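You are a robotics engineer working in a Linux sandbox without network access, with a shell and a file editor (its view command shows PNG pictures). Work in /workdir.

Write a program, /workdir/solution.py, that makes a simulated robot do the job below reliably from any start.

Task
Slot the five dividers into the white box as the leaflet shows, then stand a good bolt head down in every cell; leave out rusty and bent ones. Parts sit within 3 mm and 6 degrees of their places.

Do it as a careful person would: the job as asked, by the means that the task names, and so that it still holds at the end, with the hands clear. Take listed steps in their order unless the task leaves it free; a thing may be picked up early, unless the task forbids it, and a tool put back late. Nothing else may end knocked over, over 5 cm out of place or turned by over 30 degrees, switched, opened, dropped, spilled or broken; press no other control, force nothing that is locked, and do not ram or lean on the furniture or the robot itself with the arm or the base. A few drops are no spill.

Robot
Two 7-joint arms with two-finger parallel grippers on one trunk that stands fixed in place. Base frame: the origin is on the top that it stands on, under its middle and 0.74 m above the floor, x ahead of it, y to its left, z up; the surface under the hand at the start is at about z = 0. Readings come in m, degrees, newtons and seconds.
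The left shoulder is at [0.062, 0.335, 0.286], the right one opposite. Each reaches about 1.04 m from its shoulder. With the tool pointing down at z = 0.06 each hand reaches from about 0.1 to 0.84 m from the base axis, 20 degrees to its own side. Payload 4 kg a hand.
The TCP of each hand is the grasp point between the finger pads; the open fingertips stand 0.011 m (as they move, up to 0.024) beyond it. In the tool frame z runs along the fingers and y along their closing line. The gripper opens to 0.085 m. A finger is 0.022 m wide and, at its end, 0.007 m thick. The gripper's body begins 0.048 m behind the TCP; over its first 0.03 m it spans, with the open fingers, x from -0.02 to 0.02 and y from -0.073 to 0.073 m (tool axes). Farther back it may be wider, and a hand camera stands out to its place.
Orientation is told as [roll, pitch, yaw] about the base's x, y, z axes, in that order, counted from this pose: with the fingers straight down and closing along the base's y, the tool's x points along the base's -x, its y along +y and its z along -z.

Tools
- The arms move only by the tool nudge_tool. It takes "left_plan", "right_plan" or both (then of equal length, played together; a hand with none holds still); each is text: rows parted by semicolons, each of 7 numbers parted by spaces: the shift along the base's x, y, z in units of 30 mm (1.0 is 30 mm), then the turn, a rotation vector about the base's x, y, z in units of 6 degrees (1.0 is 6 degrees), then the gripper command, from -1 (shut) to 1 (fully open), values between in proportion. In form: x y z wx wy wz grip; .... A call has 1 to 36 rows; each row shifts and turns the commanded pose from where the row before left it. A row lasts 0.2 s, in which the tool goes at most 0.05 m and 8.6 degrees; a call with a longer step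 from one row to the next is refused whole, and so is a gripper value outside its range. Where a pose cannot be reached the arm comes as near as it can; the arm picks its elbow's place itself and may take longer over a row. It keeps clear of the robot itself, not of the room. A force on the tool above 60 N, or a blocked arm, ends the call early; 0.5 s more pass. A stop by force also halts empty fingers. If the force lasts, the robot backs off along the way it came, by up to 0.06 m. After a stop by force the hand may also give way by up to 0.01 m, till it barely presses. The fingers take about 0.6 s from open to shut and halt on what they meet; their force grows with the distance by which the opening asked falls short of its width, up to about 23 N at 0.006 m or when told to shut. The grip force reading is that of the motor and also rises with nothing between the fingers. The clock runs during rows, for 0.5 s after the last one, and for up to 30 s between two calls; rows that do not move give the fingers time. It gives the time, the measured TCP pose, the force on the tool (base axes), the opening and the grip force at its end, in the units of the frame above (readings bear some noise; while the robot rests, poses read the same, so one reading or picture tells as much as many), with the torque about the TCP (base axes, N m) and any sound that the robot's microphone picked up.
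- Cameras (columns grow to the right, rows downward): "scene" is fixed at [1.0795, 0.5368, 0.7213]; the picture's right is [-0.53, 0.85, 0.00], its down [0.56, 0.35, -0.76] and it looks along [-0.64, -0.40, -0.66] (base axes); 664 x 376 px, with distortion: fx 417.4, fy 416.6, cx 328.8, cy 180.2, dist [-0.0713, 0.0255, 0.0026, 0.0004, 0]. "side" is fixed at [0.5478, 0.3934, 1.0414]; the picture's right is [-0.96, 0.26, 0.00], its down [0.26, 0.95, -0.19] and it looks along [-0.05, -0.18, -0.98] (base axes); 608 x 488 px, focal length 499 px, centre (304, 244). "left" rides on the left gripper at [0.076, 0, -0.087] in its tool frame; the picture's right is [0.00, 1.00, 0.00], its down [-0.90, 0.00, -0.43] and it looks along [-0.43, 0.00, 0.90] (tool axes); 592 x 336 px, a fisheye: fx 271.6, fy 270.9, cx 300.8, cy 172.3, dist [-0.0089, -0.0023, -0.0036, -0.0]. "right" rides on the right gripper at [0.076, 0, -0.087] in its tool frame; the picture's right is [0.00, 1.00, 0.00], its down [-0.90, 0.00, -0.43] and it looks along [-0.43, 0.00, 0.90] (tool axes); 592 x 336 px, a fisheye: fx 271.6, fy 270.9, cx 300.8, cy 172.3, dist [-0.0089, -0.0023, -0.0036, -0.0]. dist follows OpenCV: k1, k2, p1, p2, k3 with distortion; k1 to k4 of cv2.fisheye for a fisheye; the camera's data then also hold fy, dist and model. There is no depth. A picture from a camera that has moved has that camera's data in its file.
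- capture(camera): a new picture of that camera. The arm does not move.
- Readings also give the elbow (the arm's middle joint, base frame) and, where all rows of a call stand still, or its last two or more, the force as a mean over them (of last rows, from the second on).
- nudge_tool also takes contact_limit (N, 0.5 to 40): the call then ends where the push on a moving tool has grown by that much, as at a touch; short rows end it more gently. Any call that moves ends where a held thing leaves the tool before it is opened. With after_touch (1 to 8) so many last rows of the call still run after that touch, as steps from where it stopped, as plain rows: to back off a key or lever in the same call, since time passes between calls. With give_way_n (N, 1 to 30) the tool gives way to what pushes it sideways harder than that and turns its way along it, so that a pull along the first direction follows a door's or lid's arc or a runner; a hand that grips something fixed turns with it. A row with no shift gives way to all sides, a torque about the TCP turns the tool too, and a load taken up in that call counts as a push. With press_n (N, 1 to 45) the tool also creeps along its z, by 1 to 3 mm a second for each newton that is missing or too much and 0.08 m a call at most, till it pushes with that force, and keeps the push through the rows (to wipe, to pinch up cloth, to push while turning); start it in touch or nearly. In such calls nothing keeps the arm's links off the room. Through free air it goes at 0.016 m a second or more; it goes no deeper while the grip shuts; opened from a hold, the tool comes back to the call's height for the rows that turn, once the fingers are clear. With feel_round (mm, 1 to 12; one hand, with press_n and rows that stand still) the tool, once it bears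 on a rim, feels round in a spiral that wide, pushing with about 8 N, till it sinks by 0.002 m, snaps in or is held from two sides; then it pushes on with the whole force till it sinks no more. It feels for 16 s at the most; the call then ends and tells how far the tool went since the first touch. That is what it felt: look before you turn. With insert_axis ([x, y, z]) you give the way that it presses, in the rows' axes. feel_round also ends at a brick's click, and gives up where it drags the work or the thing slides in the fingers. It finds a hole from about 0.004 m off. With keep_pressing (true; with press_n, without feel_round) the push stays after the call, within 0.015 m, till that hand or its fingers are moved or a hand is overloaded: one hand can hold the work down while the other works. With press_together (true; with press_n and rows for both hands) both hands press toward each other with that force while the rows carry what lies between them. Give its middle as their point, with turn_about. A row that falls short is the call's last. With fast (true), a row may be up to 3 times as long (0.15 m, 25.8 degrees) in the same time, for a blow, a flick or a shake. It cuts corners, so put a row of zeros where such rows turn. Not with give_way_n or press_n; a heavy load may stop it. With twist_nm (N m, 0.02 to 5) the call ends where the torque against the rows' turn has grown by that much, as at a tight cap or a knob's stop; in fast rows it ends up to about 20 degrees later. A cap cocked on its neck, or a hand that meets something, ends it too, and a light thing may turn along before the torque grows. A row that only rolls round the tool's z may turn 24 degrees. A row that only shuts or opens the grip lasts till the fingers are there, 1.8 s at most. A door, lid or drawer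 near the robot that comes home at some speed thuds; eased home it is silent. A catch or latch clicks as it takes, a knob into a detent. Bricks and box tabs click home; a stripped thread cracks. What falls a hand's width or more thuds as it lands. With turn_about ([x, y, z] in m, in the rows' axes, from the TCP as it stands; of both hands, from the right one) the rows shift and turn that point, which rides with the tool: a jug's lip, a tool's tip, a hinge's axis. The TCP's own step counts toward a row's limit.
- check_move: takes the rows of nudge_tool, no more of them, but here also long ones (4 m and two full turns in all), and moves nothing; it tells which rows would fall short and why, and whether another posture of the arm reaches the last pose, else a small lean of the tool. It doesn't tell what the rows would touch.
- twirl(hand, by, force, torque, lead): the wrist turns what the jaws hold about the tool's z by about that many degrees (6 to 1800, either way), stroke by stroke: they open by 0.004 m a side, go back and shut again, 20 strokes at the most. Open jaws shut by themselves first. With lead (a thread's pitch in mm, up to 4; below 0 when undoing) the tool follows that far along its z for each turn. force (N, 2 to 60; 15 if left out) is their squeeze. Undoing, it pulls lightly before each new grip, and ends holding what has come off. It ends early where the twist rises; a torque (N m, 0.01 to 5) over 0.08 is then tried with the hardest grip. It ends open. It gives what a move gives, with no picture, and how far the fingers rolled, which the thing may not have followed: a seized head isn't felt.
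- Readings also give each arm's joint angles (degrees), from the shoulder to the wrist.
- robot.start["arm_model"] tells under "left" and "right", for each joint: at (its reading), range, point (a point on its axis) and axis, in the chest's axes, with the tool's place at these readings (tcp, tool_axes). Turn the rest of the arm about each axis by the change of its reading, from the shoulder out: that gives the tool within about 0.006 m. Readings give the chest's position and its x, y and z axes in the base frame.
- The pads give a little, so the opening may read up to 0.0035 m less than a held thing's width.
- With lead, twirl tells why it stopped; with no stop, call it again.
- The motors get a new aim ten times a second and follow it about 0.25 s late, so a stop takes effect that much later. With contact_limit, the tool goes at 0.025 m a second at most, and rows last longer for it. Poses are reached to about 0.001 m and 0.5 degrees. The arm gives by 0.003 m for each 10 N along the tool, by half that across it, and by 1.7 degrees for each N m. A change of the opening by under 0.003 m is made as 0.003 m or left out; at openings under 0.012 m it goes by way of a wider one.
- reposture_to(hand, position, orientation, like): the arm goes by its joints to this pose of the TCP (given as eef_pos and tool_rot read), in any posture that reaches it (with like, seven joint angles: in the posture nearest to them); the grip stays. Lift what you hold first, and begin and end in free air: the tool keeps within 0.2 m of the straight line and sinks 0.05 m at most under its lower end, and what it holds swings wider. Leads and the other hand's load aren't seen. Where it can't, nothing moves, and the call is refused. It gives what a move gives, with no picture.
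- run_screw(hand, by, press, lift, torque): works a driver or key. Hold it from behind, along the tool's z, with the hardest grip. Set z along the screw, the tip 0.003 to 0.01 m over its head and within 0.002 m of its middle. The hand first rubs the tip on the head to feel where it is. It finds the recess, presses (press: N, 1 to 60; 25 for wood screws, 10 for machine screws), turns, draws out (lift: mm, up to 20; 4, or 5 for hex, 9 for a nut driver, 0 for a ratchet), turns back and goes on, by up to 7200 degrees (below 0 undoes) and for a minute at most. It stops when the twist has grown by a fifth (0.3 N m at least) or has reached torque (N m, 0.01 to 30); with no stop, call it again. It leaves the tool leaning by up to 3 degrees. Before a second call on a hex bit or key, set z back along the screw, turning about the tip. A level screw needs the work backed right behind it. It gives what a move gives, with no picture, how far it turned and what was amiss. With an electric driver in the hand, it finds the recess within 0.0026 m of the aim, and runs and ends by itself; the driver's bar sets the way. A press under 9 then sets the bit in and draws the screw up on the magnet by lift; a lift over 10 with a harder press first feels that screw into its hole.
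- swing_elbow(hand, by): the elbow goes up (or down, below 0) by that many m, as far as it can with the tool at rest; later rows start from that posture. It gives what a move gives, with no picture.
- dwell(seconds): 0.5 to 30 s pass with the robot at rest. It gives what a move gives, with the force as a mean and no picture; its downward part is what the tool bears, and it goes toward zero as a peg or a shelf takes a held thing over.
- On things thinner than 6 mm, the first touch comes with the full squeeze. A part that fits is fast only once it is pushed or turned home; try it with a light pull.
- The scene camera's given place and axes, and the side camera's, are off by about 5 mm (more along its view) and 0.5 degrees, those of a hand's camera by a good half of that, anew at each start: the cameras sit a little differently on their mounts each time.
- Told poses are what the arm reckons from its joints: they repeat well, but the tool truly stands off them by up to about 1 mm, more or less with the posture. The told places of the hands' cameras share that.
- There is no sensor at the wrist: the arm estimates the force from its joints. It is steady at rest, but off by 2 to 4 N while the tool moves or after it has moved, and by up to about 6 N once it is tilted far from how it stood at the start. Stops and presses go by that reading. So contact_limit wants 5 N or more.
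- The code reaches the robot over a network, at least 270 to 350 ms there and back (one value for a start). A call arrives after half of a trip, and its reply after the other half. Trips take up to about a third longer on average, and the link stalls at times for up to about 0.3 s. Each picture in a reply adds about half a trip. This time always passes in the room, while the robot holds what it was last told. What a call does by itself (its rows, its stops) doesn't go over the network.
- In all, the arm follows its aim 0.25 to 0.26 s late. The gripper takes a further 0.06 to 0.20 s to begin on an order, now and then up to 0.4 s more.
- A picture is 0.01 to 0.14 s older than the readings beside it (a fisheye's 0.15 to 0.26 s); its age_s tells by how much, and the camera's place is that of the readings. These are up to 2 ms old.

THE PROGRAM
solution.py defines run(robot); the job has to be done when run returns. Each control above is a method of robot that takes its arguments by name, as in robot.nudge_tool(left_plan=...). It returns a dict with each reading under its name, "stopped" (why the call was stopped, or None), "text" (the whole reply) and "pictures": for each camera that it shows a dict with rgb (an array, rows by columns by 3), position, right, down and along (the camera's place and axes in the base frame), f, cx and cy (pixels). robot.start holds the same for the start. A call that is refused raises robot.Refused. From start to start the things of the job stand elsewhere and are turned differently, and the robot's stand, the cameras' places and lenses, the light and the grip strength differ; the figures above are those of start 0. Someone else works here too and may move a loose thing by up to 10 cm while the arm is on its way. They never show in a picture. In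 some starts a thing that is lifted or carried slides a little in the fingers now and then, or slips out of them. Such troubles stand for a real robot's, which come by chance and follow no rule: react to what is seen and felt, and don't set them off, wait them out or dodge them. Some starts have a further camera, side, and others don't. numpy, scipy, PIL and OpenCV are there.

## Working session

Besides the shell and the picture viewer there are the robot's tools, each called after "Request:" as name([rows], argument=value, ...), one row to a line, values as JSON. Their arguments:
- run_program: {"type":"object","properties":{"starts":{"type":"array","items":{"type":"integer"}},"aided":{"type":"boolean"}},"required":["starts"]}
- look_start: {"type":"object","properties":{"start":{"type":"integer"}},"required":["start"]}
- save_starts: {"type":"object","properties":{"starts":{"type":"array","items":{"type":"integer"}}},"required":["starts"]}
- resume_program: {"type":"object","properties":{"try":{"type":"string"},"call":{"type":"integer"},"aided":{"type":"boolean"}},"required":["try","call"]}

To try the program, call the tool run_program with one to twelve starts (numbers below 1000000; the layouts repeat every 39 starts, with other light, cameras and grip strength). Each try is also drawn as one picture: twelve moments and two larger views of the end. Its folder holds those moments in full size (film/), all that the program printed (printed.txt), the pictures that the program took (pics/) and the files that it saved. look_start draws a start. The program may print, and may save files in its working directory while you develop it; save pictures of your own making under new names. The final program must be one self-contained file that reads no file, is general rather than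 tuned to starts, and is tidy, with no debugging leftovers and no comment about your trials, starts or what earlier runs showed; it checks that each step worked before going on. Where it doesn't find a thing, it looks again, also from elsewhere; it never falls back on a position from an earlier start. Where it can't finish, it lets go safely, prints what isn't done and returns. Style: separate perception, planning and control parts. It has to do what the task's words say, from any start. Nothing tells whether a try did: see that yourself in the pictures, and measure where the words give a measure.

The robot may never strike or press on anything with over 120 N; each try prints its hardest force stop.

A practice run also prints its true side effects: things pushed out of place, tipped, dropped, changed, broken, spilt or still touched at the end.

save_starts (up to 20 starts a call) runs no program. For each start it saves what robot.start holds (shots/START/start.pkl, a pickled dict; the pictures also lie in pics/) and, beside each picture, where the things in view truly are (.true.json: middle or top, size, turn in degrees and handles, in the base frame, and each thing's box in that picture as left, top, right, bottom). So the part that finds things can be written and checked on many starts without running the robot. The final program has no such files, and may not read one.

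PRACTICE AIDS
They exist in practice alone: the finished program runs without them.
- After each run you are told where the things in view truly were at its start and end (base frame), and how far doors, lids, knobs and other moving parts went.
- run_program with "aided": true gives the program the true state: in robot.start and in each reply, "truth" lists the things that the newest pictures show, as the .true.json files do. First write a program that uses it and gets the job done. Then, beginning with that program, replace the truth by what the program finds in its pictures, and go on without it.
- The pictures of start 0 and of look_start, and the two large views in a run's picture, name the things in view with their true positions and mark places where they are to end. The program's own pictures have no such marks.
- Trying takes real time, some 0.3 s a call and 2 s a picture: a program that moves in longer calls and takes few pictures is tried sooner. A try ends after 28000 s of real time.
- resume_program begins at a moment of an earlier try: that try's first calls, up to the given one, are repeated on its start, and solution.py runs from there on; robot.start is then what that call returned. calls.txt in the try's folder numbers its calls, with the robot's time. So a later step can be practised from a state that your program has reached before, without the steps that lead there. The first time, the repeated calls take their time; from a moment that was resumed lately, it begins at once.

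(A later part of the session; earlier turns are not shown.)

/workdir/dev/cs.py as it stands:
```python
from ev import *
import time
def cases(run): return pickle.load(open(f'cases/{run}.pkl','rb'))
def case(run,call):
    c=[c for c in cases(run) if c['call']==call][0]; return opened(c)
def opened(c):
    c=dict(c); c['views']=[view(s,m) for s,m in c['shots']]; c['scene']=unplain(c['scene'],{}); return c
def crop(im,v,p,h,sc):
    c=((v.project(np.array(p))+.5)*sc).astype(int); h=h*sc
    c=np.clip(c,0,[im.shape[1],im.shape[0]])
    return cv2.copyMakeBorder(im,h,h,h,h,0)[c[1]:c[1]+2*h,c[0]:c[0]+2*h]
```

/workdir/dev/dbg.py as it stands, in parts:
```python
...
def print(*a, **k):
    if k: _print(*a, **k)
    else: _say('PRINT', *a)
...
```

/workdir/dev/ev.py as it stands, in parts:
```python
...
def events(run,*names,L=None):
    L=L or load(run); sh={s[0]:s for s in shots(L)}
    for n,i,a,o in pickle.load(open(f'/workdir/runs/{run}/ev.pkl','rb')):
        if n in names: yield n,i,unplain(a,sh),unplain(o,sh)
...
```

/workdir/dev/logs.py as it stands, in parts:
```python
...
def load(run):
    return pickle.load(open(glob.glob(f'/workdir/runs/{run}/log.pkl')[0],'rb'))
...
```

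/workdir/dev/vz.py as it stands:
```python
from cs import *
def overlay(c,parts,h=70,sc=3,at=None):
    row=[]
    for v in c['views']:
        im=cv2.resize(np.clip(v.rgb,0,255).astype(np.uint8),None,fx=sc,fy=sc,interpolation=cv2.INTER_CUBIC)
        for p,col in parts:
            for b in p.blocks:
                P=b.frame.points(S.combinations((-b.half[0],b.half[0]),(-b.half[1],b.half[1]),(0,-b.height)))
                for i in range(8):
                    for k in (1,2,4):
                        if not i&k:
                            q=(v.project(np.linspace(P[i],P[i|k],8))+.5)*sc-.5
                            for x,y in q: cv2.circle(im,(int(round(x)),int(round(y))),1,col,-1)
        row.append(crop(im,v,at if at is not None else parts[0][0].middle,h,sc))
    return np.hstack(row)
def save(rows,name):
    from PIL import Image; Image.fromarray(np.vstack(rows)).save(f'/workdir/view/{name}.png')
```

```bash
cd /workdir/dev; cat > t52.py <<'E'
from vz import *
run='012_start26'; L=load(run)
print([(t['centre'],t['yaw'],t['tilt']) for t in L[109][2]['truth'] if 'bright' in t['name'] and t['centre'][0]>0.45])
rows=[]
for n,i,a,o in events(run,'find_seated_bolt',L=L):
    print(i,rel(o,a[1]))
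    if len(rows)<2: rows.append(overlay(dict(views=[a[0]]),[(o,(255,0,0))],h=80,sc=4))
save([np.hstack(rows)],'a')
for i in range(103,114): print(i,L[i][0],L[i][2].get('left_eef_pos'),L[i][2].get('left_tool_rot'),[(t['centre'],t['yaw'],t['tilt']) for t in L[i][2]['truth'] if 'bright' in t['name'] and t['centre'][0]>0.45])
E
python3 t52.py; grep -B3 -A3 "SHORT" /workdir/runs/012_start27/log.txt | cut -c1-170
```

```text
[([0.56, 0.207, 0.069], 161.0, 65)]
109 [14.  11.5  0.   0.   0.   4.4]
116 None
[348]   find_pocketed_bolt [-0.45  0.99  0.    0.    0.   12.31]
[352]   feel [-0.39 -0.01  0.2   0.2  -0.1   0.07] [0.7, 0.5, -0.6] 0.0299
[353]   pinch right 0.0115 [0.9, 0.5, -0.5] [-0.39 -0.11  0.1   0.2  -0.1   0.07]
[354] SHORT s far as the arm can: row 6 (row 6: the arm would meet the other arm; short by 0.009 m and 0.0 degrees) right 
[356]   accept box True [0.5256, 0.1703, 0.0055] [0.93 0.92] [112 116]
[356]   find_twist -0.3
[358]   feel [-0.23  0.52 -0.7   0.3   0.   -0.31] [1.1, -0.8, 2.0] 0.0115Traceback (most recent call last):
  File "/workdir/dev/t52.py", line 7, in <module>
    if len(rows)<2: rows.append(overlay(dict(views=[a[0]]),[(o,(255,0,0))],h=80,sc=4))
                                ~~~~~~~^^^^^^^^^^^^^^^^^^^^^^^^^^^^^^^^^^^^^^^^^^^^^^
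  File "/workdir/dev/vz.py", line 7, in overlay
    for b in p.blocks:
             ^^^^^^^^
AttributeError: 'NoneType' object has no attribute 'blocks'
```

View /workdir/view/a.png

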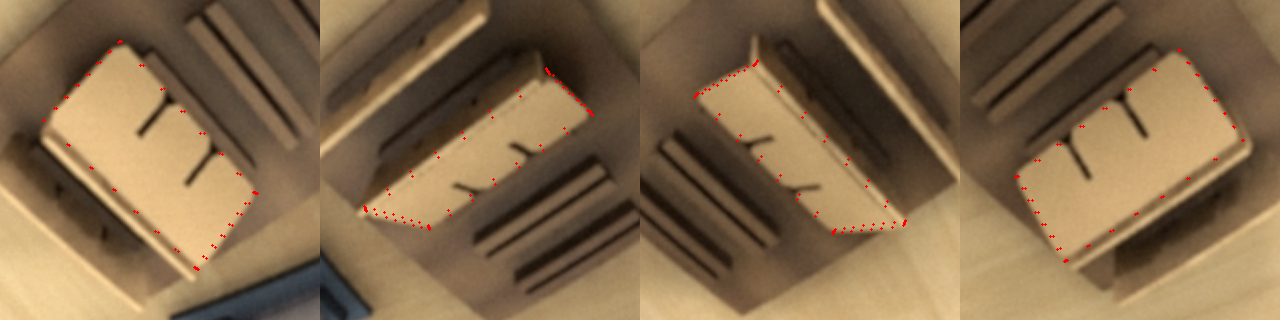

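```bash
cd /workdir; ls; ls src dev | head -120; wc -l src/*; cat src/p6_job.py
```

```text
dev
pics
runs
shots
solution.py
src
start0
view
dev:
D.pkl
E8.pkl
E9_0.pkl
E9_1.pkl
E9_10.pkl
E9_11.pkl
E9_12.pkl
E9_13.pkl
E9_2.pkl
E9_5.pkl
E9_6.pkl
E9_7.pkl
E9_8.pkl
E9_9.pkl
F.pkl
H.pkl
RK.pkl
T.pkl
T8.pkl
build.sh
cam.py
cases
cases.txt
corr0.npy
cs.py
dbg.py
det.py
det1.py
e1.py
e2.py
e3.py
e4.py
ed.py
ev.py
inj.py
lg.sh
logs.py
m.py
mk7.py
mk8.py
mk9.py
mkset.py
montage.py
o1.txt
o2.txt
sol.py
sol_old1.py
src_old1
src_old2
src_old3
src_old4
src_old5
t1.py
t10.py
t11.py
t12.py
t13.py
t14.py
t15.py
t16.py
t17.py
t18.py
t19.py
t2.py
t20.py
t21.py
t22.py
t23.py
t24.py
t25.py
t26.py
t27.py
t28.py
t29.py
t3.py
t30.py
t31.py
t32.py
t33.py
t34.py
t35.py
t36.py
t37.py
t38.py
t4.py
t40.py
t41.py
t42.py
t43.py
t44.py
t45.py
t46.py
t47.py
t48.py
t49.py
t5.py
t50.py
t51.py
t52.py
t6.py
t7.py
t8.py
t9.py
truth.py
vz.py
x_first.py
x_survey.py

src:
p0_head.py
p1_view.py
p2_fit.py
p3a_parts.py
p3b_stray.py
p4a_plan.py
p4b_rescue.py
p5_arm.py
p6_job.py
  248 src/p0_head.py
  229 src/p1_view.py
  149 src/p2_fit.py
  223 src/p3a_parts.py
  188 src/p3b_stray.py
  159 src/p4a_plan.py
  176 src/p4b_rescue.py
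  148 src/p5_arm.py
  425 src/p6_job.py
 1945 total
# ======================================================================================
# Control: looking round the workplace
# ======================================================================================

WORKTOP = ((0.5, 0.0), (0.4, 0.45))
FITS = {"box": fit_box, "rack": fit_rack, "tray": fit_tray}
LEAST_SHARES = {"box": (0.6, 0.6), "rack": (0.5, 0.35), "tray": (0.5, 0.18)}
LEAST_MERITS = {"long": (0.13, 0.2), "short": (0.13, 0.2), "bolt": (0.3, 0.5)}
SURVEY_HEIGHT = {"box": 0.2, "rack": 0.19, "tray": 0.25}
CLEAR_Z = 0.135


class Workplace:
    """Knows where the box, the rack and the tray stand. One arm at a time works over them."""

    def __init__(self, robot):
        self.robot = robot
        self.arms = [Arm(robot, name) for name in ("left", "right")]
        self.reaches = [arm.reach for arm in self.arms]
        self.arm = None
        self.places = {}
        self.measured = set()
        self.rejects = None
        self.searches = 0

    def arm_with(self, reach):
        return self.arms[self.reaches.index(reach)]

    @property
    def other_arm(self):
        return self.arms[self.arm is self.arms[0]]

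    def middle(self, name):
        return np.r_[self.places[name][:2], RIM_Z]

    def get_ready(self):
        pictures = self.robot.start["pictures"]
        views = [View(pictures["scene"])] + [arm.view_of(pictures[arm.name]) for arm in self.arms]
        for name in ("box", "tray", "rack"):
            self.places[name] = find_roughly(name, views, *WORKTOP, 0.003, list(self.places.values()))[0]
        for arm in self.arms:
            arm.unfold()

    def use(self, arm):
        if arm is not self.arm:
            if self.arm:
                self.arm.park()
            self.arm, box = arm, self.middle("box")
            arm.go(arm.reach.nearest(np.r_[box[:2], HIGH_Z, 0, 0, arm.reach.easy_yaw(box)]), rest=0)
        if arm.calibration is None:
            self.calibrate()

    def use_best(self, poses_for):
        """Go on with the arm that best reaches the poses `poses_for(arm)`."""
        def shortfall(arm):
            return max(0, *(-arm.reach.margin(pose) for pose in poses_for(arm))) + 0.015 * (arm is not self.arm)
        self.use(min(self.arms, key=shortfall))

    def look_from(self, pose):
        opening = 0.0 if self.arm.holds_something else FULL_OPENING
        self.arm.go(self.arm.reach.nearest(pose), roughly=True, rest=2, opening=opening)
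        return self.arm.look()

    def viewpoints(self, arm, point, yaw, height):
        """Two viewpoints, a quarter turn apart."""
        yaws = [arm.reach.easy_yaw(point, yaw + turn) for turn in (0, np.pi / 2)]
        return [viewpoint(point, y, height, deg(18)) for y in sorted(yaws, key=lambda y: abs(y - arm.aim[5]))]

    def look_round(self, point, yaw, height):
        return [self.look_from(pose) for pose in self.viewpoints(self.arm, point, yaw, height)]

    def search(self, name):
        """Look for a thing all over the worktop again, with the fixed camera and from high above."""
        print(f"Looking again for the {name}.")
        last = self.places[name]
        views = self.look_round(self.middle(name), last[2], 0.4)
        views.append(View(self.robot.capture(camera="scene")["pictures"]["scene"]))
        place = find_roughly(name, views, *WORKTOP, 0.003, [self.places[n] for n in self.measured - {name}])[0]
        self.places[name] = np.r_[place[:2], last[2] + wrap(place[2] - last[2], np.pi)]

    def accept(self, name, fit):
        if np.less((fit.share, fit.weakest), LEAST_SHARES[name]).any():
            return False
        self.places[name] = fit.values[:3]
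        self.measured.add(name)
        return True

    def calibrate(self):
        for _ in range(3):
            box = self.middle("box")
            views = [self.look_from(viewpoint(box, self.arm.reach.easy_yaw(box) + deg(turn), height))
                     for turn, height in ((-110, 0.18), (-40, 0.25), (40, 0.16), (110, 0.2))]
            fit, calibration = calibrate_camera(views, self.places["box"])
            if self.accept("box", fit):
                self.arm.calibration = calibration
                return
            self.search("box")
        raise Trouble("the box is not to be found")

    def measure(self, name):
        """Find a thing's exact place, wherever it has gone. Gives the views that show it."""
        for _ in range(3):
            views = self.look_round(self.middle(name), self.places[name][2], SURVEY_HEIGHT[name])
            if self.accept(name, FITS[name](views, self.places[name])):
                return views
            self.search(name)
        raise Trouble(f"the {name} is not to be found")

    def look_at_box(self, pose):
        """A picture from `pose()`, which follows the box, that shows the box where it is thought to be."""
        for _ in range(3):
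            self.arm.go(self.arm.reach.nearest(pose()), rest=2)
            view = self.arm.look()
            if self.accept("box", fit_box([view], self.places["box"], (6, 3, 2))):
                return view
            self.measure("box")
        raise Trouble("the box does not stay where it is")

    def visit(self, name):
        """Measure a thing with the arm that best gets to it."""
        self.use_best(lambda arm: self.viewpoints(arm, self.middle(name), self.places[name][2], 0.2))
        return self.measure(name)

    def survey(self, holder):
        """The dividers in the rack, or the good bolts in the tray."""
        views = self.visit(holder)
        if holder == "rack":
            return find_racked_dividers(views, self.places["rack"])
        verdicts = []
        for bolt in pocket_places(self.places["tray"]):
            if len(views_of_tip(views, bolt)) < 2:
                views += self.look_round(bolt.top, bolt.frame.yaw + np.pi / 4, 0.2)
            seen = views_of_tip(views, bolt)
            verdicts.append(judge_bolt(seen, bolt) if seen else (bolt, False))
        if self.rejects is None:
            self.rejects = [bolt for bolt, good in verdicts if not good]
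        return [bolt for bolt, good in verdicts if good]

    def look_all_round(self, point, height):
        """Four views of a point from above the row, each time from somewhat other sides."""
        def poses_for(arm):
            easy = arm.reach.easy_yaw(target)
            turns = np.clip(np.sort(wrap(box.yaw + sides - easy)), -deg(160), deg(160))
            return [viewpoint(target, easy + turn, height, deg(33)) for turn in turns]

        box = level(self.places["box"])
        target = box.points(np.clip(box.inverse().points(point), (-1, -0.08, RIM_Z), (1, 0.08, RIM_Z)))
        sides = deg([45, 135, 225, 315]) + deg(20) * np.sin(self.searches)
        self.searches += 1
        self.use_best(poses_for)
        return [self.look_from(pose) for pose in poses_for(self.arm)]

    def find_fallen(self, kind, scene, names):
        """Yields what looks like a loose part on or near the named things, also from close by; the likeliest first."""
        def look(point, height, half, step):
            return find_stray(self.look_all_round(point, height), kind, scene, point, half, step)

        hints = [look(self.middle(name), 0.25, 0.2, 0.001) for name in names]
        for hint, merit in sorted(hints, key=lambda hint: -hint[1]):
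            if merit > LEAST_MERITS[kind][0]:
                stray, merit = look(hint.middle, 0.18, 0.08, 0.0007)
                if merit > LEAST_MERITS[kind][1]:
                    yield stray

    def inspect(self, seat):
        """The part that is in a seat, or None if it shows neither from the one side nor from the other."""
        def pose():
            goal = seat.goal(self.places["box"])
            yaw = self.arm.reach.easy_yaw(goal.top, goal.frame.yaw + np.pi / 2)
            yaw += turn * np.sign(self.arm.reach.easy_yaw(goal.top) - yaw)
            return viewpoint(goal.top, yaw, *((0.14, deg(8)) if seat.kind == "bolt" else (0.16, deg(26))))

        find = find_seated_bolt if seat.kind == "bolt" else find_seated_divider
        for turn in (0.0, np.pi / 2 if seat.kind == "bolt" else np.pi / 6):
            part = find(self.look_at_box(pose), seat.goal(self.places["box"]))
            if part:
                return part
        return None


# ======================================================================================
# Control: the job
# ======================================================================================

GRIP_OPENING = {"long": 0.025, "short": 0.025, "bolt": 0.03}
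RELEASE_OPENING = {"long": 0.014, "short": 0.014, "bolt": 0.022}
WELL_SEATED = (0.0022, deg(4))
LONGEST_SLIDE = 0.038
MOST_TRIES = 3
MOST_FAILURES = 8


class Job:
    """`filled` are the seats seen to be right; `doubtful` ones have to be looked at before anything else.
    `way_back` is the pose in which the part in hand is set down if it can't go to its seat."""

    def __init__(self, robot):
        self.work = Workplace(robot)
        self.stock = {}
        self.tried = []
        self.filled = set()
        self.doubtful = []
        self.searched = False
        self.way_back = None

    @property
    def arm(self):
        return self.work.arm

    def goal(self, seat):
        return seat.goal(self.work.places["box"])

    def do(self):
        self.work.get_ready()
        for kind in ("long", "short", "bolt"):
            self.fill_all([seat for seat in DIVIDER_SEATS + BOLT_SEATS if seat.kind == kind])

    def fill_all(self, seats):
        failures = 0
        while empty := [seat for seat in seats if seat not in self.filled]:
            try:
                if self.doubtful:
                    self.check(self.doubtful[0])
                    self.doubtful.pop(0)
                else:
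                    self.fill_next(empty)
            except Trouble as trouble:
                print("Trouble:", trouble)
                failures += 1
                if failures == MOST_FAILURES:
                    raise
                self.stock.clear()
                self.searched = False
                self.let_go()
            if any(seat in self.filled for seat in empty):
                failures = 0

    def worth_trying(self, part):
        return sum(np.linalg.norm(part.middle - middle) < 0.01 for middle in self.tried) < MOST_TRIES

    def parts(self, kind):
        """The parts of a kind that stand in their holder, but for those that could not be taken from it."""
        def usable():
            return [part for part in self.stock.get(HOLDER[kind], []) if part.kind == kind and self.worth_trying(part)]

        if not usable():
            self.stock[HOLDER[kind]] = self.work.survey(HOLDER[kind])
        return usable()

    def fill_next(self, seats):
        kind = seats[0].kind
        parts = self.parts(kind)
        if len(parts) < len(seats) and not (parts and self.searched):
            self.searched = True
            if not self.recover(seats, can_wait=kind == "bolt" and bool(parts)):
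                self.doubtful += seats
                if not parts:
                    raise Trouble(f"no part is left for the {seats[0]}")
            return
        goals = {self.goal(seat): seat for seat in seats}
        reach, part, goal, grasp = plan_transfer(self.work.reaches, self.arm.reach, parts, list(goals))
        self.work.use(self.work.arm_with(reach))
        self.stock[HOLDER[kind]].remove(part)
        self.tried.append(part.middle)
        self.take(self.approach(part, grasp), grasp)
        self.put(goals[goal], grasp)

    def check(self, seat):
        """Look at a seat, and set its part again while that sits badly."""
        self.filled.discard(seat)
        for _ in range(4):
            part = self.work.inspect(seat)
            if part is None:
                return
            if np.less_equal(misfit(part, self.goal(seat)), WELL_SEATED).all():
                self.filled.add(seat)
                return
            print(f"The {seat} sits badly; setting it again.")
            grasp = self.arm.reach.best_grasp(part)[0]
            self.arm.go(raised(self.arm.reach.hold(part, grasp)[0], 0.04), opening=RELEASE_OPENING[seat.kind])
            self.take(part, grasp)
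            self.put(seat, grasp)
        raise Trouble(f"the {seat} does not stay in its place")

    def approach(self, part, grasp):
        """Hover over a part in its holder and see where exactly it is."""
        pose = self.arm.reach.hold(part, grasp)[0]
        self.arm.go(raised(pose, 0.04 if part.kind == "bolt" else 0.075), rest=2, opening=GRIP_OPENING[part.kind])
        view = self.arm.look()
        if part.kind == "bolt":
            found = find_pocketed_bolt(view, part, self.stock["tray"])
        else:
            found = find_racked_divider(view, part)
        if not found:
            raise Trouble(f"a part is no longer where it was in the {HOLDER[part.kind]}")
        return found

    def take(self, part, grasp):
        pose = holding_pose(part, grasp, self.arm.aim[5])
        self.way_back = raised(pose, -0.001)
        self.arm.go(raised(pose, 0.02))
        self.arm.pinch(pose, THICKNESS[part.kind])
        self.arm.go(raised(pose, 0.02), raised(pose, carry_lift(part)), step=0.02, rest=0)

    def hover(self, seat, grasp):
        """The pose that holds a part over its seat."""
        return raised(self.arm.reach.hold(self.goal(seat), grasp)[0], carry_lift(self.goal(seat)))

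    def put(self, seat, grasp):
        if seat not in self.doubtful:
            self.doubtful.append(seat)
        for shift in (0.0, 0.003, -0.003):
            view = self.work.look_at_box(lambda: self.hover(seat, grasp))
            held = grasp @ level((0, 0, find_twist(view, grasp)) if seat.kind == "bolt" else (shift, 0, 0))
            if self.lower(seat.kind, holding_pose(self.goal(seat), held, self.arm.aim[5])) < LONGEST_SLIDE:
                self.arm.grip(RELEASE_OPENING[seat.kind])
                self.arm.rise(CLEAR_Z)
                return
            print(f"The {seat} caught on its way in.")
            self.arm.rise(self.hover(seat, grasp)[2])
        raise Trouble(f"the {seat} does not go in")

    def lower(self, kind, pose):
        """Bring the held part straight down until it stands on something. Gives the height that is left."""
        self.arm.go(raised(pose, HEIGHT[kind] + 0.009), step=0.02)
        self.arm.settle()
        left = self.arm.feel(raised(pose, -0.001))
        if not self.arm.holds(THICKNESS[kind]):
            raise Trouble("the part has left the fingers")
        return left

    def scene(self):
        bolts = self.stock.get("tray", pocket_places(self.work.places["tray"])) + (self.work.rejects or [])
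        parts = self.stock.get("rack", []) + bolts + [self.goal(seat) for seat in self.filled]
        return Scene(self.work.places, parts, [reach.shoulder for reach in self.work.reaches])

    def recover(self, seats, can_wait):
        """Look for a part that is missing and bring it to a seat. If it `can_wait` till its neighbours in the
        holder are out of the way, look only in the box, where it would be in the way itself."""
        names, seat = ["box"] if can_wait else ["tray", "box", "rack"], seats[0]
        for name in names:
            self.work.visit(name)
        scene = self.scene()
        for stray in filter(self.worth_trying, self.work.find_fallen(seat.kind, scene, names[::-1])):
            self.tried.append(stray.middle)
            rescue = plan_rescue(stray, scene, self.work.reaches, self.goal(seat))
            if rescue:
                print("Picking up a fallen part for the", seat)
                self.lift(stray, rescue, scene)
                seated = self.arm.reach.hold(self.goal(seat), rescue.grasp)[0]
                self.way_back = set_down(scene, self.arm.reach, seated, self.goal(seat))
                self.arm.go(*self.arm.reach.swing(self.arm.aim, self.hover(seat, rescue.grasp)), rest=0)
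                self.put(seat, rescue.grasp)
                return True
            shove = plan_shove(stray, scene, self.work.reaches)
            if shove:
                self.shove(*shove)
                raise Trouble("no hand got to a fallen part, so it was pushed along")
        return False

    def shove(self, reach, start, end):
        self.work.use(self.work.arm_with(reach))
        self.arm.go(*reach.swing(self.arm.aim, raised(backed(start, APPROACH), 0.05), backed(start, APPROACH)),
                    backed(start, 0.02), opening=0.0)
        if self.arm.feel(start) < 0.003:
            self.arm.feel(end)

    def lift(self, stray, rescue, scene):
        """Get a fallen part into the grasp that was planned."""
        arm = self.work.arm_with(rescue.reach)
        if rescue.meeting and None in [arm.calibration for arm in self.work.arms]:
            self.work.use(next(arm for arm in self.work.arms if arm.calibration is None))
        self.work.use(arm)
        self.way_back = set_down(scene, arm.reach, rescue.pick, stray)
        near = backed(rescue.pick, APPROACH)
        arm.go(*arm.reach.swing(arm.aim, raised(near, 0.09), near), backed(rescue.pick, 0.025),
               opening=rescue.width + FINGER_PLAY)
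        arm.pinch(rescue.pick, rescue.width)
        arm.go(raised(rescue.pick, 0.02), raised(rescue.pick, MEETING_Z - stray.middle[2]), step=0.02, rest=0)
        if not rescue.grasp:
            raise Trouble("the fallen part cannot be turned upright from where it lay")
        if rescue.meeting:
            self.hand_over(stray.kind, rescue)

    def hand_over(self, kind, rescue):
        giver, taker = self.arm, self.work.other_arm
        offer, take = rescue.meeting
        giver.go(*giver.reach.swing(giver.aim, offer))
        try:
            taker.go(*taker.reach.way(taker.aim, backed(take, 2.5 * APPROACH), backed(take, 0.025)),
                     opening=TAKER_OPENING)
            taker.pinch(take, THICKNESS[kind])
        except Trouble:
            taker.withdraw()
            raise
        self.work.arm = taker
        giver.grip(rescue.width + FINGER_PLAY)
        giver.withdraw()

    def let_go(self):
        """Set down what the hand still holds, and take the hand away."""
        if self.arm.holds_something:
            self.arm.rise(MEETING_Z)
            self.arm.move(*self.arm.reach.swing(self.arm.aim, raised(self.way_back, 0.1)))
            self.arm.feel(self.way_back)
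            self.arm.grip(min(self.arm.width + FINGER_PLAY, FULL_OPENING))
        self.arm.withdraw()

    def finish(self):
        if self.arm:
            self.let_go()
        for seat in DIVIDER_SEATS + BOLT_SEATS:
            if seat not in self.filled:
                print("Not done:", seat)
        if len(self.filled) == len(DIVIDER_SEATS + BOLT_SEATS):
            print("All five dividers and twelve bolts are in place.")


def run(robot):
    job = Job(robot)
    try:
        job.do()
    except (Trouble, robot.Refused) as trouble:
        print("Giving up:", trouble)
    job.finish()
```

```bash
cd /workdir; cat src/p0_head.py src/p3a_parts.py
```

```text
"""Slot five dividers into a box, then stand a good bolt head down in each of its twelve cells.

Lengths are in metres and angles in radians. The file has four parts: the parts' shapes,
perception, planning and control.
"""
from dataclasses import dataclass, replace
from functools import cache, cached_property
from itertools import islice, permutations, product

import cv2
import numpy as np
from scipy.ndimage import gaussian_filter1d, map_coordinates, maximum_filter
from scipy.spatial import KDTree
from scipy.spatial.transform import Rotation

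deg = np.radians
UP = np.array([0.0, 0.0, 1.0])

# ======================================================================================
# Shapes of the parts and of the hand
# ======================================================================================

RIM_Z = 0.063
RIM_INNER = (0.0675, 0.051)
RIM_OUTER = (0.0705, 0.054)
FLOOR_Z = 0.014
CELL_PITCH = 0.033
CELL_HALF = 0.015

NEST_HALF = (0.090, 0.072)
NEST_Z = 0.010

PLATE_Z = 0.012
RACK_HALF = (0.080, 0.095)
RACK_Z = 0.010
RACK_PITCH = 0.036
RAILS_HALF = (0.040, 0.009)
RAILS_Z = 0.0255
TRAY_HALF = (0.118, 0.078)
TRAY_Z = 0.023
POCKET_RADIUS = 0.015
POCKETS = [(0.046 * i, 0.050 * j) for i in range(-2, 3) for j in range(-1, 2)]

DIVIDER_LENGTH = {"long": 0.134, "short": 0.101}
DIVIDER_HEIGHT = 0.048
DIVIDER_THICKNESS = 0.003
CHAMFER = (0.0025, 0.0045)
SLOT_MOUTH = 0.0043
SLOTS = {"long": CELL_PITCH * np.array([-1.0, 0.0, 1.0]), "short": CELL_PITCH * np.array([-0.5, 0.5])}

BOLT_LENGTH = 0.068
SHANK_RADIUS = 0.006
TIP_RADIUS = 0.005
HEAD_HALF = (0.013, 0.006)
HEAD_HEIGHT = 0.008

HOLDER = {"long": "rack", "short": "rack", "bolt": "tray"}
HEIGHT = {"long": DIVIDER_HEIGHT, "short": DIVIDER_HEIGHT, "bolt": BOLT_LENGTH}
THICKNESS = {"long": DIVIDER_THICKNESS, "short": DIVIDER_THICKNESS, "bolt": 2 * SHANK_RADIUS}

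FULL_OPENING = 0.085
FINGER_REACH = 0.024
GRIP_DEPTH = 0.015
PINCH_AT = np.array([0.0, 0.0, FINGER_REACH - GRIP_DEPTH / 2])
CAMERA_AT = np.array([0.0763, 0.0, -0.086])
TOOL_DOWN = np.diag([-1.0, 1.0, -1.0])


def rotation(axis, angle):
    """The matrix of a turn about "x", "y" or "z"; a stack of them for an array of angles."""
    angle = np.asarray(angle, float)
    return Rotation.from_euler(axis, angle.reshape(-1, 1)).as_matrix().reshape(*angle.shape, 3, 3)


def wrap(angle, period=2 * np.pi):
    return (angle + period / 2) % period - period / 2


@dataclass
class Frame:
    """A position and three axes, or a stack of such."""
    origin: np.ndarray
    axes: np.ndarray

    @property
    def yaw(self):
        return np.arctan2(self.axes[1, 0], self.axes[0, 0])

    def directions(self, vectors):
        return np.asarray(vectors) @ np.swapaxes(self.axes, -1, -2)

    def points(self, points):
        return self.directions(points) + (self.origin if self.origin.ndim == 1 else self.origin[:, None])

    def inverse(self):
        return Frame(-np.einsum("...ij,...i->...j", self.axes, self.origin), np.swapaxes(self.axes, -1, -2))

    def __getitem__(self, index):
        return Frame(self.origin[index], self.axes[index])

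    def __matmul__(self, other):
        return Frame(self.origin + np.einsum("...ij,...j->...i", self.axes, other.origin), self.axes @ other.axes)


def level(place, z=0.0):
    """The level frame at height z of a place (x, y, yaw)."""
    place = np.asarray(place, float)
    return Frame(place[..., :3] * [1, 1, 0] + z * UP, rotation("z", place[..., 2]))


def tool_frame(pose):
    """The tool's frame at a pose (x, y, z, roll, pitch, yaw)."""
    return Frame(pose[:3], Rotation.from_euler("xyz", pose[3:]).as_matrix() @ TOOL_DOWN)


def pose_of(tool, near_yaw):
    """The pose of a tool's frame, with the yaw counted so that it comes near `near_yaw`."""
    roll, pitch, yaw = Rotation.from_matrix(tool.axes @ TOOL_DOWN).as_euler("xyz")
    return np.r_[tool.origin, roll, pitch, near_yaw + wrap(yaw - near_yaw)]


@dataclass
class Block:
    """A solid that reaches `half` to either side along its frame's x and y, and `height` down from it."""
    frame: Frame
    half: tuple
    height: float

    @property
    def corners(self):
        return self.frame.points(combinations(*[(-h, h) for h in self.half], (-self.height, 0)))

    @property
    def points(self):
        """Points all through the block, a centimetre apart or closer."""
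        spans = [(-h, h) for h in self.half] + [(-self.height, 0)]
        return self.frame.points(combinations(*[np.linspace(a, b, 2 + int((b - a) / 0.01)) for a, b in spans]))

    def distance(self, points):
        """Roughly how far points lie outside the block; below 0 inside it."""
        x, y, z = np.moveaxis(self.frame.inverse().points(points), -1, 0)
        return np.max([np.abs(x) - self.half[0], np.abs(y) - self.half[1], z, -self.height - z], 0)


@dataclass(eq=False)
class Part:
    """A divider or a bolt. Its frame sits in the middle of its top, z up, x along the divider or the bolt's head."""
    kind: str
    frame: Frame

    @property
    def top(self):
        return self.frame.origin

    @property
    def middle(self):
        return self.frame.points(-HEIGHT[self.kind] / 2 * UP)

    @property
    def blocks(self):
        if self.kind != "bolt":
            return [Block(self.frame, (DIVIDER_LENGTH[self.kind] / 2, DIVIDER_THICKNESS / 2), DIVIDER_HEIGHT)]
        head = self.frame @ level((0, 0, 0), HEAD_HEIGHT - BOLT_LENGTH)
        return [Block(self.frame, (SHANK_RADIUS,) * 2, BOLT_LENGTH), Block(head, HEAD_HALF, HEAD_HEIGHT)]

    @property
    def points(self):
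        return np.vstack([block.points for block in self.blocks])


@dataclass(frozen=True)
class Seat:
    """Where a part belongs, in the box's frame."""
    kind: str
    x: float
    y: float
    yaw: float = 0.0

    def goal(self, box):
        return Part(self.kind, level(box) @ level((self.x, self.y, self.yaw), FLOOR_Z + HEIGHT[self.kind]))

    def __str__(self):
        name = "bolt" if self.kind == "bolt" else self.kind + " divider"
        return f"{name} at ({1000 * self.x:+.0f}, {1000 * self.y:+.0f}) mm from the box's middle"


DIVIDER_SEATS = ([Seat("long", 0.0, j * CELL_PITCH) for j in (-0.5, 0.5)]
                 + [Seat("short", i * CELL_PITCH, 0.0, np.pi / 2) for i in (0, -1, 1)])
BOLT_SEATS = [Seat("bolt", i * CELL_PITCH, j * CELL_PITCH) for i in (-1.5, -0.5, 0.5, 1.5) for j in (-1, 0, 1)]


class Scene:
    """What is known to be on the table: low `plates`, `upright` things, and `bounds` round the row of
    rack, box and tray, which stand for the robot's own columns and for whatever else is beside the row."""

    def __init__(self, places, parts, shoulders):
        def block(name, half, z, x=0.0, y=0.0):
            return Block(level(places[name]) @ level((x, y, 0), z), half, z)

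        self.places = places
        self.plates = [block("box", NEST_HALF, NEST_Z), block("box", RIM_OUTER, FLOOR_Z),
                       block("tray", TRAY_HALF, TRAY_Z), block("rack", RACK_HALF, RACK_Z)]
        self.plates += [block("rack", RAILS_HALF, RAILS_Z, y=RACK_PITCH * j) for j in range(-2, 3)]
        (a, b), wall = RIM_OUTER, (RIM_OUTER[0] - RIM_INNER[0]) / 2
        self.upright = [block("box", (a, wall), RIM_Z, y=s * (b - wall)) for s in (-1, 1)]
        self.upright += [block("box", (wall, b), RIM_Z, x=s * (a - wall)) for s in (-1, 1)]
        self.upright += [piece for part in parts for piece in part.blocks]
        self.bounds = [block("box", (1.0, 0.3), z, y=side * (gap + 0.3)) for side in (-1, 1)
                       for gap, z in ((0.2, 0.1), (0.25, 0.17), (0.3, 0.26))]
        self.bounds += [Block(level((*point[:2], 0), point[2] + 0.07), (0.06, 0.06), point[2] + 0.07)
                        for point in (0.9 * UP, *shoulders)]

    def room(self, points):
        """How far each point is from the table and from everything on it."""
        room = points[..., 2]
        for block in self.plates + self.upright + self.bounds:
            room = np.minimum(room, block.distance(points))
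        return room

    def aside(self, points):
        """How far each point is from the middle line of the row."""
        return np.abs(level(self.places["box"]).inverse().points(points)[..., 1])

    @cached_property
    def relief(self):
        """Two maps of the height of everything, a millimetre a pixel: one errs on the low, one on the high side."""
        def paint(points):
            corners = np.rint(1000 * (points[:, :2] - self.places["box"][:2]) + 500).astype(np.int32)
            cv2.fillConvexPoly(heights, cv2.convexHull(corners), float(points[:, 2].max()))

        heights, tray = np.zeros((1000, 1000), np.float32), level(self.places["tray"], PLATE_Z)
        ring = POCKET_RADIUS * rotation("z", deg(np.arange(0, 360, 20)))[..., 0]
        for points in ([block.corners for block in self.plates] + [tray.points(ring + [x, y, 0]) for x, y in POCKETS]
                       + [block.corners for block in self.upright]):
            paint(points)
        return np.stack([cv2.erode(heights, np.ones((3, 3))), cv2.dilate(heights, np.ones((5, 5)))])

    def ground(self, points):
        """The least and the greatest height of what is under each point."""
        index = np.clip(np.rint(1000 * (points[..., :2] - self.places["box"][:2]) + 500).astype(np.int32), 0, 999)
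        return self.relief[:, index[..., 1], index[..., 0]]


def combinations(*choices):
    """Every way to take one value from each list, one way a row."""
    return np.stack(np.meshgrid(*choices, indexing="ij"), -1).reshape(-1, len(choices)).astype(float)


def fit_rack(views, guess, reaches=(16, 10, 5, 2)):
    def shape(values, view):
        return plate_shape(RACK_HALF, RACK_Z, values, view)
    return fit_shape(views, shape, guess, (0.01, 0.01, 0.1), reaches)


POCKET_EDGES = joined([circle(x, y, TRAY_Z, POCKET_RADIUS, 1, "log warm", 12) for x, y in POCKETS])


def fit_tray(views, guess, reaches=(16, 10, 5)):
    def shape(values, view):
        return plate_shape(TRAY_HALF, TRAY_Z, values, view) + [everywhere(POCKET_EDGES.at(level(values)))]

    rough = fit_shape(views, lambda values, view: shape(values, view)[:2], guess, (0.01, 0.01, 0.1), reaches)
    return fit_shape(views, shape, rough.values, (0.003, 0.003, 0.03), (3, 2))


# ======================================================================================
# Perception: dividers
# ======================================================================================

def top_spans(kind):
    """The stretches of a divider's light top edge; the long one's is broken by its slots."""
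    end = DIVIDER_LENGTH[kind] / 2 - CHAMFER[0]
    slots = np.array([-CELL_PITCH, 0.0, CELL_PITCH] if kind == "long" else [])
    return list(zip([-end, *slots + SLOT_MOUTH], [*slots - SLOT_MOUTH, end]))


def top_edges(kind):
    half = DIVIDER_THICKNESS / 2
    return joined([line((a + 0.003, s * half, 0), (b - 0.003, s * half, 0), (0, -s, 0), "log warm", 0.004)
                   for a, b in top_spans(kind) for s in (-1, 1)])


TOP_EDGES = {kind: top_edges(kind) for kind in DIVIDER_LENGTH}


def fit_divider_line(views, slot):
    """The frame `slot`, shifted sideways and turned onto a divider's top edge in the pictures."""
    def shape(values, view):
        return [everywhere(TOP_EDGES["short"].at(slot @ level((0.0, *values))))]
    return slot @ level((0.0, *fit_shape(views, shape, (0, 0), (0.003, 0.02), (4, 2)).values))


def ridge_profile(views, frame, xs):
    """Whether a light, thin top edge shows at each x along a frame's x axis: above 0 if so, 0 if it is hidden."""
    total, count = 0.0, 1e-6
    for view in views:
        left, middle, right = (frame.points(np.c_[xs, np.full((len(xs), 2), (y, 0))]) for y in (-0.003, 0, 0.003))
        light = [view.sample(view.channels["log warm"], view.project(p)) for p in (left, middle, right)]
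        ridge = np.mean([np.tanh(np.maximum(light[1] - light[k], 0) / 25) for k in (0, 2)], 0) - 0.35
        total, count = total + ridge * view.sees(middle), count + view.sees(middle)
    return total / count


SHIFTS = np.linspace(-0.03, 0.03, 121)


def divider_merits(views, frame, kind):
    """For each of SHIFTS along a frame's x axis, how much of a divider's top edge shows there, in metres."""
    step = 0.0005
    xs = np.arange(-0.11, 0.11, step)
    covered = np.any([(xs > a + SHIFTS[:, None]) & (xs < b + SHIFTS[:, None]) for a, b in top_spans(kind)], 0)
    return step * covered @ ridge_profile(views, frame, xs)


def find_racked_dividers(views, rack):
    found = []
    for y in RACK_PITCH * np.arange(-2, 3):
        frame = fit_divider_line(views, level(rack) @ level((0, y, 0), PLATE_Z + DIVIDER_HEIGHT))
        merit, shift, kind = max((merit, shift, kind) for kind in DIVIDER_LENGTH
                                 for merit, shift in zip(divider_merits(views, frame, kind), SHIFTS))
        if merit > 0.02:
            found.append(Part(kind, frame @ level((shift, 0, 0))))
    return found


def find_racked_divider(view, divider):
    """A close look along a divider in the rack; None if it isn't there."""
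    frame = fit_divider_line([view], divider.frame)
    merits = divider_merits([view], frame, divider.kind)
    return Part(divider.kind, frame) if np.interp(0, SHIFTS, merits) > max(0.02, 0.75 * merits.max()) else None


def find_seated_divider(view, goal):
    """The divider in the grooves of `goal`, however high it sits there, or None.
    The camera has to look at its face."""
    def frame(values):
        return goal.frame @ Frame(values[..., :1] * UP, rotation("y", values[..., 1]))

    def shape(values, view):
        return [everywhere(TOP_EDGES[goal.kind].at(frame(values)))]

    guesses = combinations(np.arange(0, 0.04, 0.001), deg(np.arange(-4, 4.1, 1.0)))
    guesses = guesses[np.abs(np.sin(guesses[:, 1])) * DIVIDER_LENGTH[goal.kind] / 2 <= guesses[:, 0] + 0.002]
    guess = best_guess(view, shape, guesses, penalty=0.1 * (guesses[:, 0] > 0.002))
    fit = fit_shape([view], shape, guess, (0.003, 0.03), (2, 2))
    return Part(goal.kind, frame(fit.values)) if fit.share > 0.45 else None


# ======================================================================================
# Perception: bolts
# ======================================================================================

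HEAD_EDGES = rectangle(HEAD_HALF, HEAD_HEIGHT - BOLT_LENGTH, -1, "steel", 0.0015, 0.001)
TIP_EDGES = circle(0, 0, 0, TIP_RADIUS, -1, "blue", 24)


def bolt_shape(frame, view):
    """The head's top face, the shank's two flanks and the far rim of the tip, as the camera sees them."""
    eye = frame.inverse().points(view.position[None])
    toward = eye * [1, 1, 0] / np.linalg.norm(eye[..., :2], axis=-1, keepdims=True)
    side = np.cross(UP, toward)
    head, sight = HEAD_EDGES.points, eye - HEAD_EDGES.points
    nearest = -(head * sight)[..., :2].sum(-1) / ((sight[..., :2] ** 2).sum(-1) + 1e-12)
    passing = head + np.clip(nearest, 0, -head[:, 2] / sight[..., 2])[..., None] * sight
    in_sight = np.linalg.norm(passing[..., :2], axis=-1) > SHANK_RADIUS + 0.001
    sign, depth = combinations((-1, 1), np.arange(0.004, 0.046, 0.003)).T[..., None]
    flanks = Edges(sign * SHANK_RADIUS * side - depth * UP, UP[None], -sign * side, "steel")
    angle = np.linspace(-1, 1, 9)[:, None]
    radial = np.sin(angle) * side - np.cos(angle) * toward
    tip = Edges(TIP_RADIUS * radial, np.cross(UP, radial), -radial, "steel")
    return [(HEAD_EDGES.at(frame), in_sight), everywhere(flanks.at(frame)), everywhere(tip.at(frame))]


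def standing_frame(place, values):
    """A bolt's frame; the values are its tip's x and y in the frame `place`, its yaw, and its lean about x and y."""
    axes = rotation("x", values[..., 3]) @ rotation("y", values[..., 4]) @ rotation("z", values[..., 2])
    return place @ Frame(values[..., :3] * [1, 1, 0], axes)


def find_pocketed_bolt(view, bolt, others):
    """A close look at a bolt in the tray, among the `others` that may stand in the way; None if it isn't there."""
    def distance(part):
        return np.linalg.norm((part.top - view.position)[:2])

    def shape(values, view):
        return bolt_shape(standing_frame(bolt.frame, values), view)

    ring = circle(0, 0, 0, SHANK_RADIUS, 1, "steel", 8).points
    shank = np.vstack([ring, ring + (HEAD_HEIGHT - BOLT_LENGTH) * UP])
    nearer = [other.frame.points(shank) for other in others if distance(other) < distance(bolt) - 0.005]
    clear = view.clear & ~view.silhouette(nearer, 1)
    shifts = np.linspace(-0.003, 0.003, 7)
    guess = best_guess(view, shape, combinations(shifts, shifts, deg(np.arange(-90, 90, 6)), [0], [0]), clear)
    fit = fit_shape([view], shape, guess, (0.003, 0.003, 0.15, 0.007, 0.007), (3, 2, 2), [clear])
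    found = Part("bolt", bolt.frame @ level(fit.values[:3]))
    return found if fit.shares[0] > 0.5 and fit.share > 0.5 else None


def find_seated_bolt(view, goal):
    """The bolt in the cell of `goal`, upright or leaning on a wall, or None. The camera has to look
    nearly straight down into the cell, where the tip is bright and the head lies in the shade."""
    def tip_shape(values, view):
        return [everywhere(TIP_EDGES.at(goal.frame @ level(values)))]

    def head_shape(values, view):
        edges, in_sight = bolt_shape(standing_frame(goal.frame, values), view)[0]
        return [(replace(edges, channel="log blue"), in_sight)]

    shifts = np.arange(-0.016, 0.0161, 0.0007)
    guess = best_guess(view, tip_shape, combinations(shifts, shifts, [0]))
    x, y, _ = fit_shape([view], tip_shape, guess, (0.002, 0.002, 1e-6), (3, 2)).values
    red, _, blue = view.colours(goal.frame.points(0.6 * TIP_EDGES.points + [x, y, 0])).T
    if np.mean((blue > 60) & (blue > 0.75 * red)) < 0.8:
        return None
    leans = deg([0, *range(-22, -11), *range(12, 23)])
    leans = leans[(np.abs(y + BOLT_LENGTH * np.sin(leans)) < CELL_HALF - HEAD_HALF[1] + 0.002) | (leans == 0)]
    guesses = combinations([x], [y], deg(np.arange(-90, 90, 4)), leans, [0])
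    guesses = (guesses[:, None] + combinations([0], [0], [0], deg([-1, 0, 1]), deg([-1, 0, 1]))).reshape(-1, 5)
    guess = best_guess(view, head_shape, guesses, penalty=0.25 * (np.abs(guesses[:, 3]) > deg(6)))
    fit = fit_shape([view], head_shape, guess, (1e-6, 1e-6, 0.15, 0.03, 0.03), (3, 2, 2))
    frame = standing_frame(goal.frame, fit.values)
    if abs(fit.values[3]) < deg(6):
        frame = Frame(frame.points(-0.045 * UP) + 0.045 * UP, rotation("z", frame.yaw))
    return Part("bolt", frame)


def judge_bolt(views, bolt):
    """The bolt at this place as it really stands, and whether it is a good one. A rusty one shows
    no steel outline, and a bent one shows it best with its tip off to one side."""
    x, y = combinations(*[np.linspace(-0.014, 0.014, 29)] * 2).T
    frames = standing_frame(bolt.frame, np.c_[x, y, 0 * x, -y / BOLT_LENGTH, x / BOLT_LENGTH])
    merits = np.mean([edge_strength(view, edges).mean(-1) for view in views
                      for edges, _ in bolt_shape(frames, view)[1:] + [everywhere(TIP_EDGES.at(frames))]], 0)
    straight, best = merits[np.hypot(x, y) < 0.0045].max(), merits.max()
    if straight - (best - straight) > 0.5:
        return bolt, True
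    return (Part("bolt", frames[merits.argmax()]) if best > 0.5 else bolt), False


def pocket_places(tray):
    """A bolt as it would stand in each pocket."""
    return [Part("bolt", level(tray) @ level((x, y, 0), PLATE_Z + BOLT_LENGTH)) for x, y in POCKETS]


def views_of_tip(views, bolt):
    around = bolt.frame.points(combinations((-0.012, 0.012), (-0.012, 0.012), (0,)))
    return [view for view in views if view.sees(around).all()]


def find_twist(view, grasp):
    """How far a bolt has turned about its own axis between the fingers since it was gripped as `grasp`.
    It may also have slid along the tool's x and z and swung about the closing line."""
    near_side = np.sign(grasp.inverse().points(CAMERA_AT)[1])
    x, y = HEAD_HALF
    foot = line((0.001 - x, near_side * y, -BOLT_LENGTH), (x - 0.001, near_side * y, -BOLT_LENGTH),
                (0, -near_side, 0), "steel", 0.0015)

    def shape(slide, view):
        swing = Frame(PINCH_AT + slide[..., :3], rotation("y", slide[..., 3])) @ Frame(-PINCH_AT, np.eye(3))
        frame = view.tool @ swing @ grasp @ Frame(np.zeros(3), rotation("z", slide[..., 4]))
        head, _, tip = bolt_shape(frame, view)
        return [head, everywhere(foot.at(frame)), tip]

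    clear = np.ones_like(view.clear)
    guesses = combinations(np.arange(-0.004, 0.0041, 0.001), [0], [0, 0.003, 0.005, 0.007, 0.009, 0.011],
                           deg([0, -3, 3, -5, 5, -7, 7, -9, 9, -11, 11]), deg(np.arange(-24, 25, 4)))
    unlikely = np.abs(guesses) @ [20, 0, 8, 0.5, 0.05] + 0.2 * (guesses[:, 3] != 0) + 0.04 * (guesses[:, 2] > 0.002)
    guess = best_guess(view, shape, guesses, clear, unlikely)
    return fit_shape([view], shape, guess, (0.001, 0.0005, 0.0001, deg(0.05), deg(6)), (2, 2), [clear]).values[4]
```

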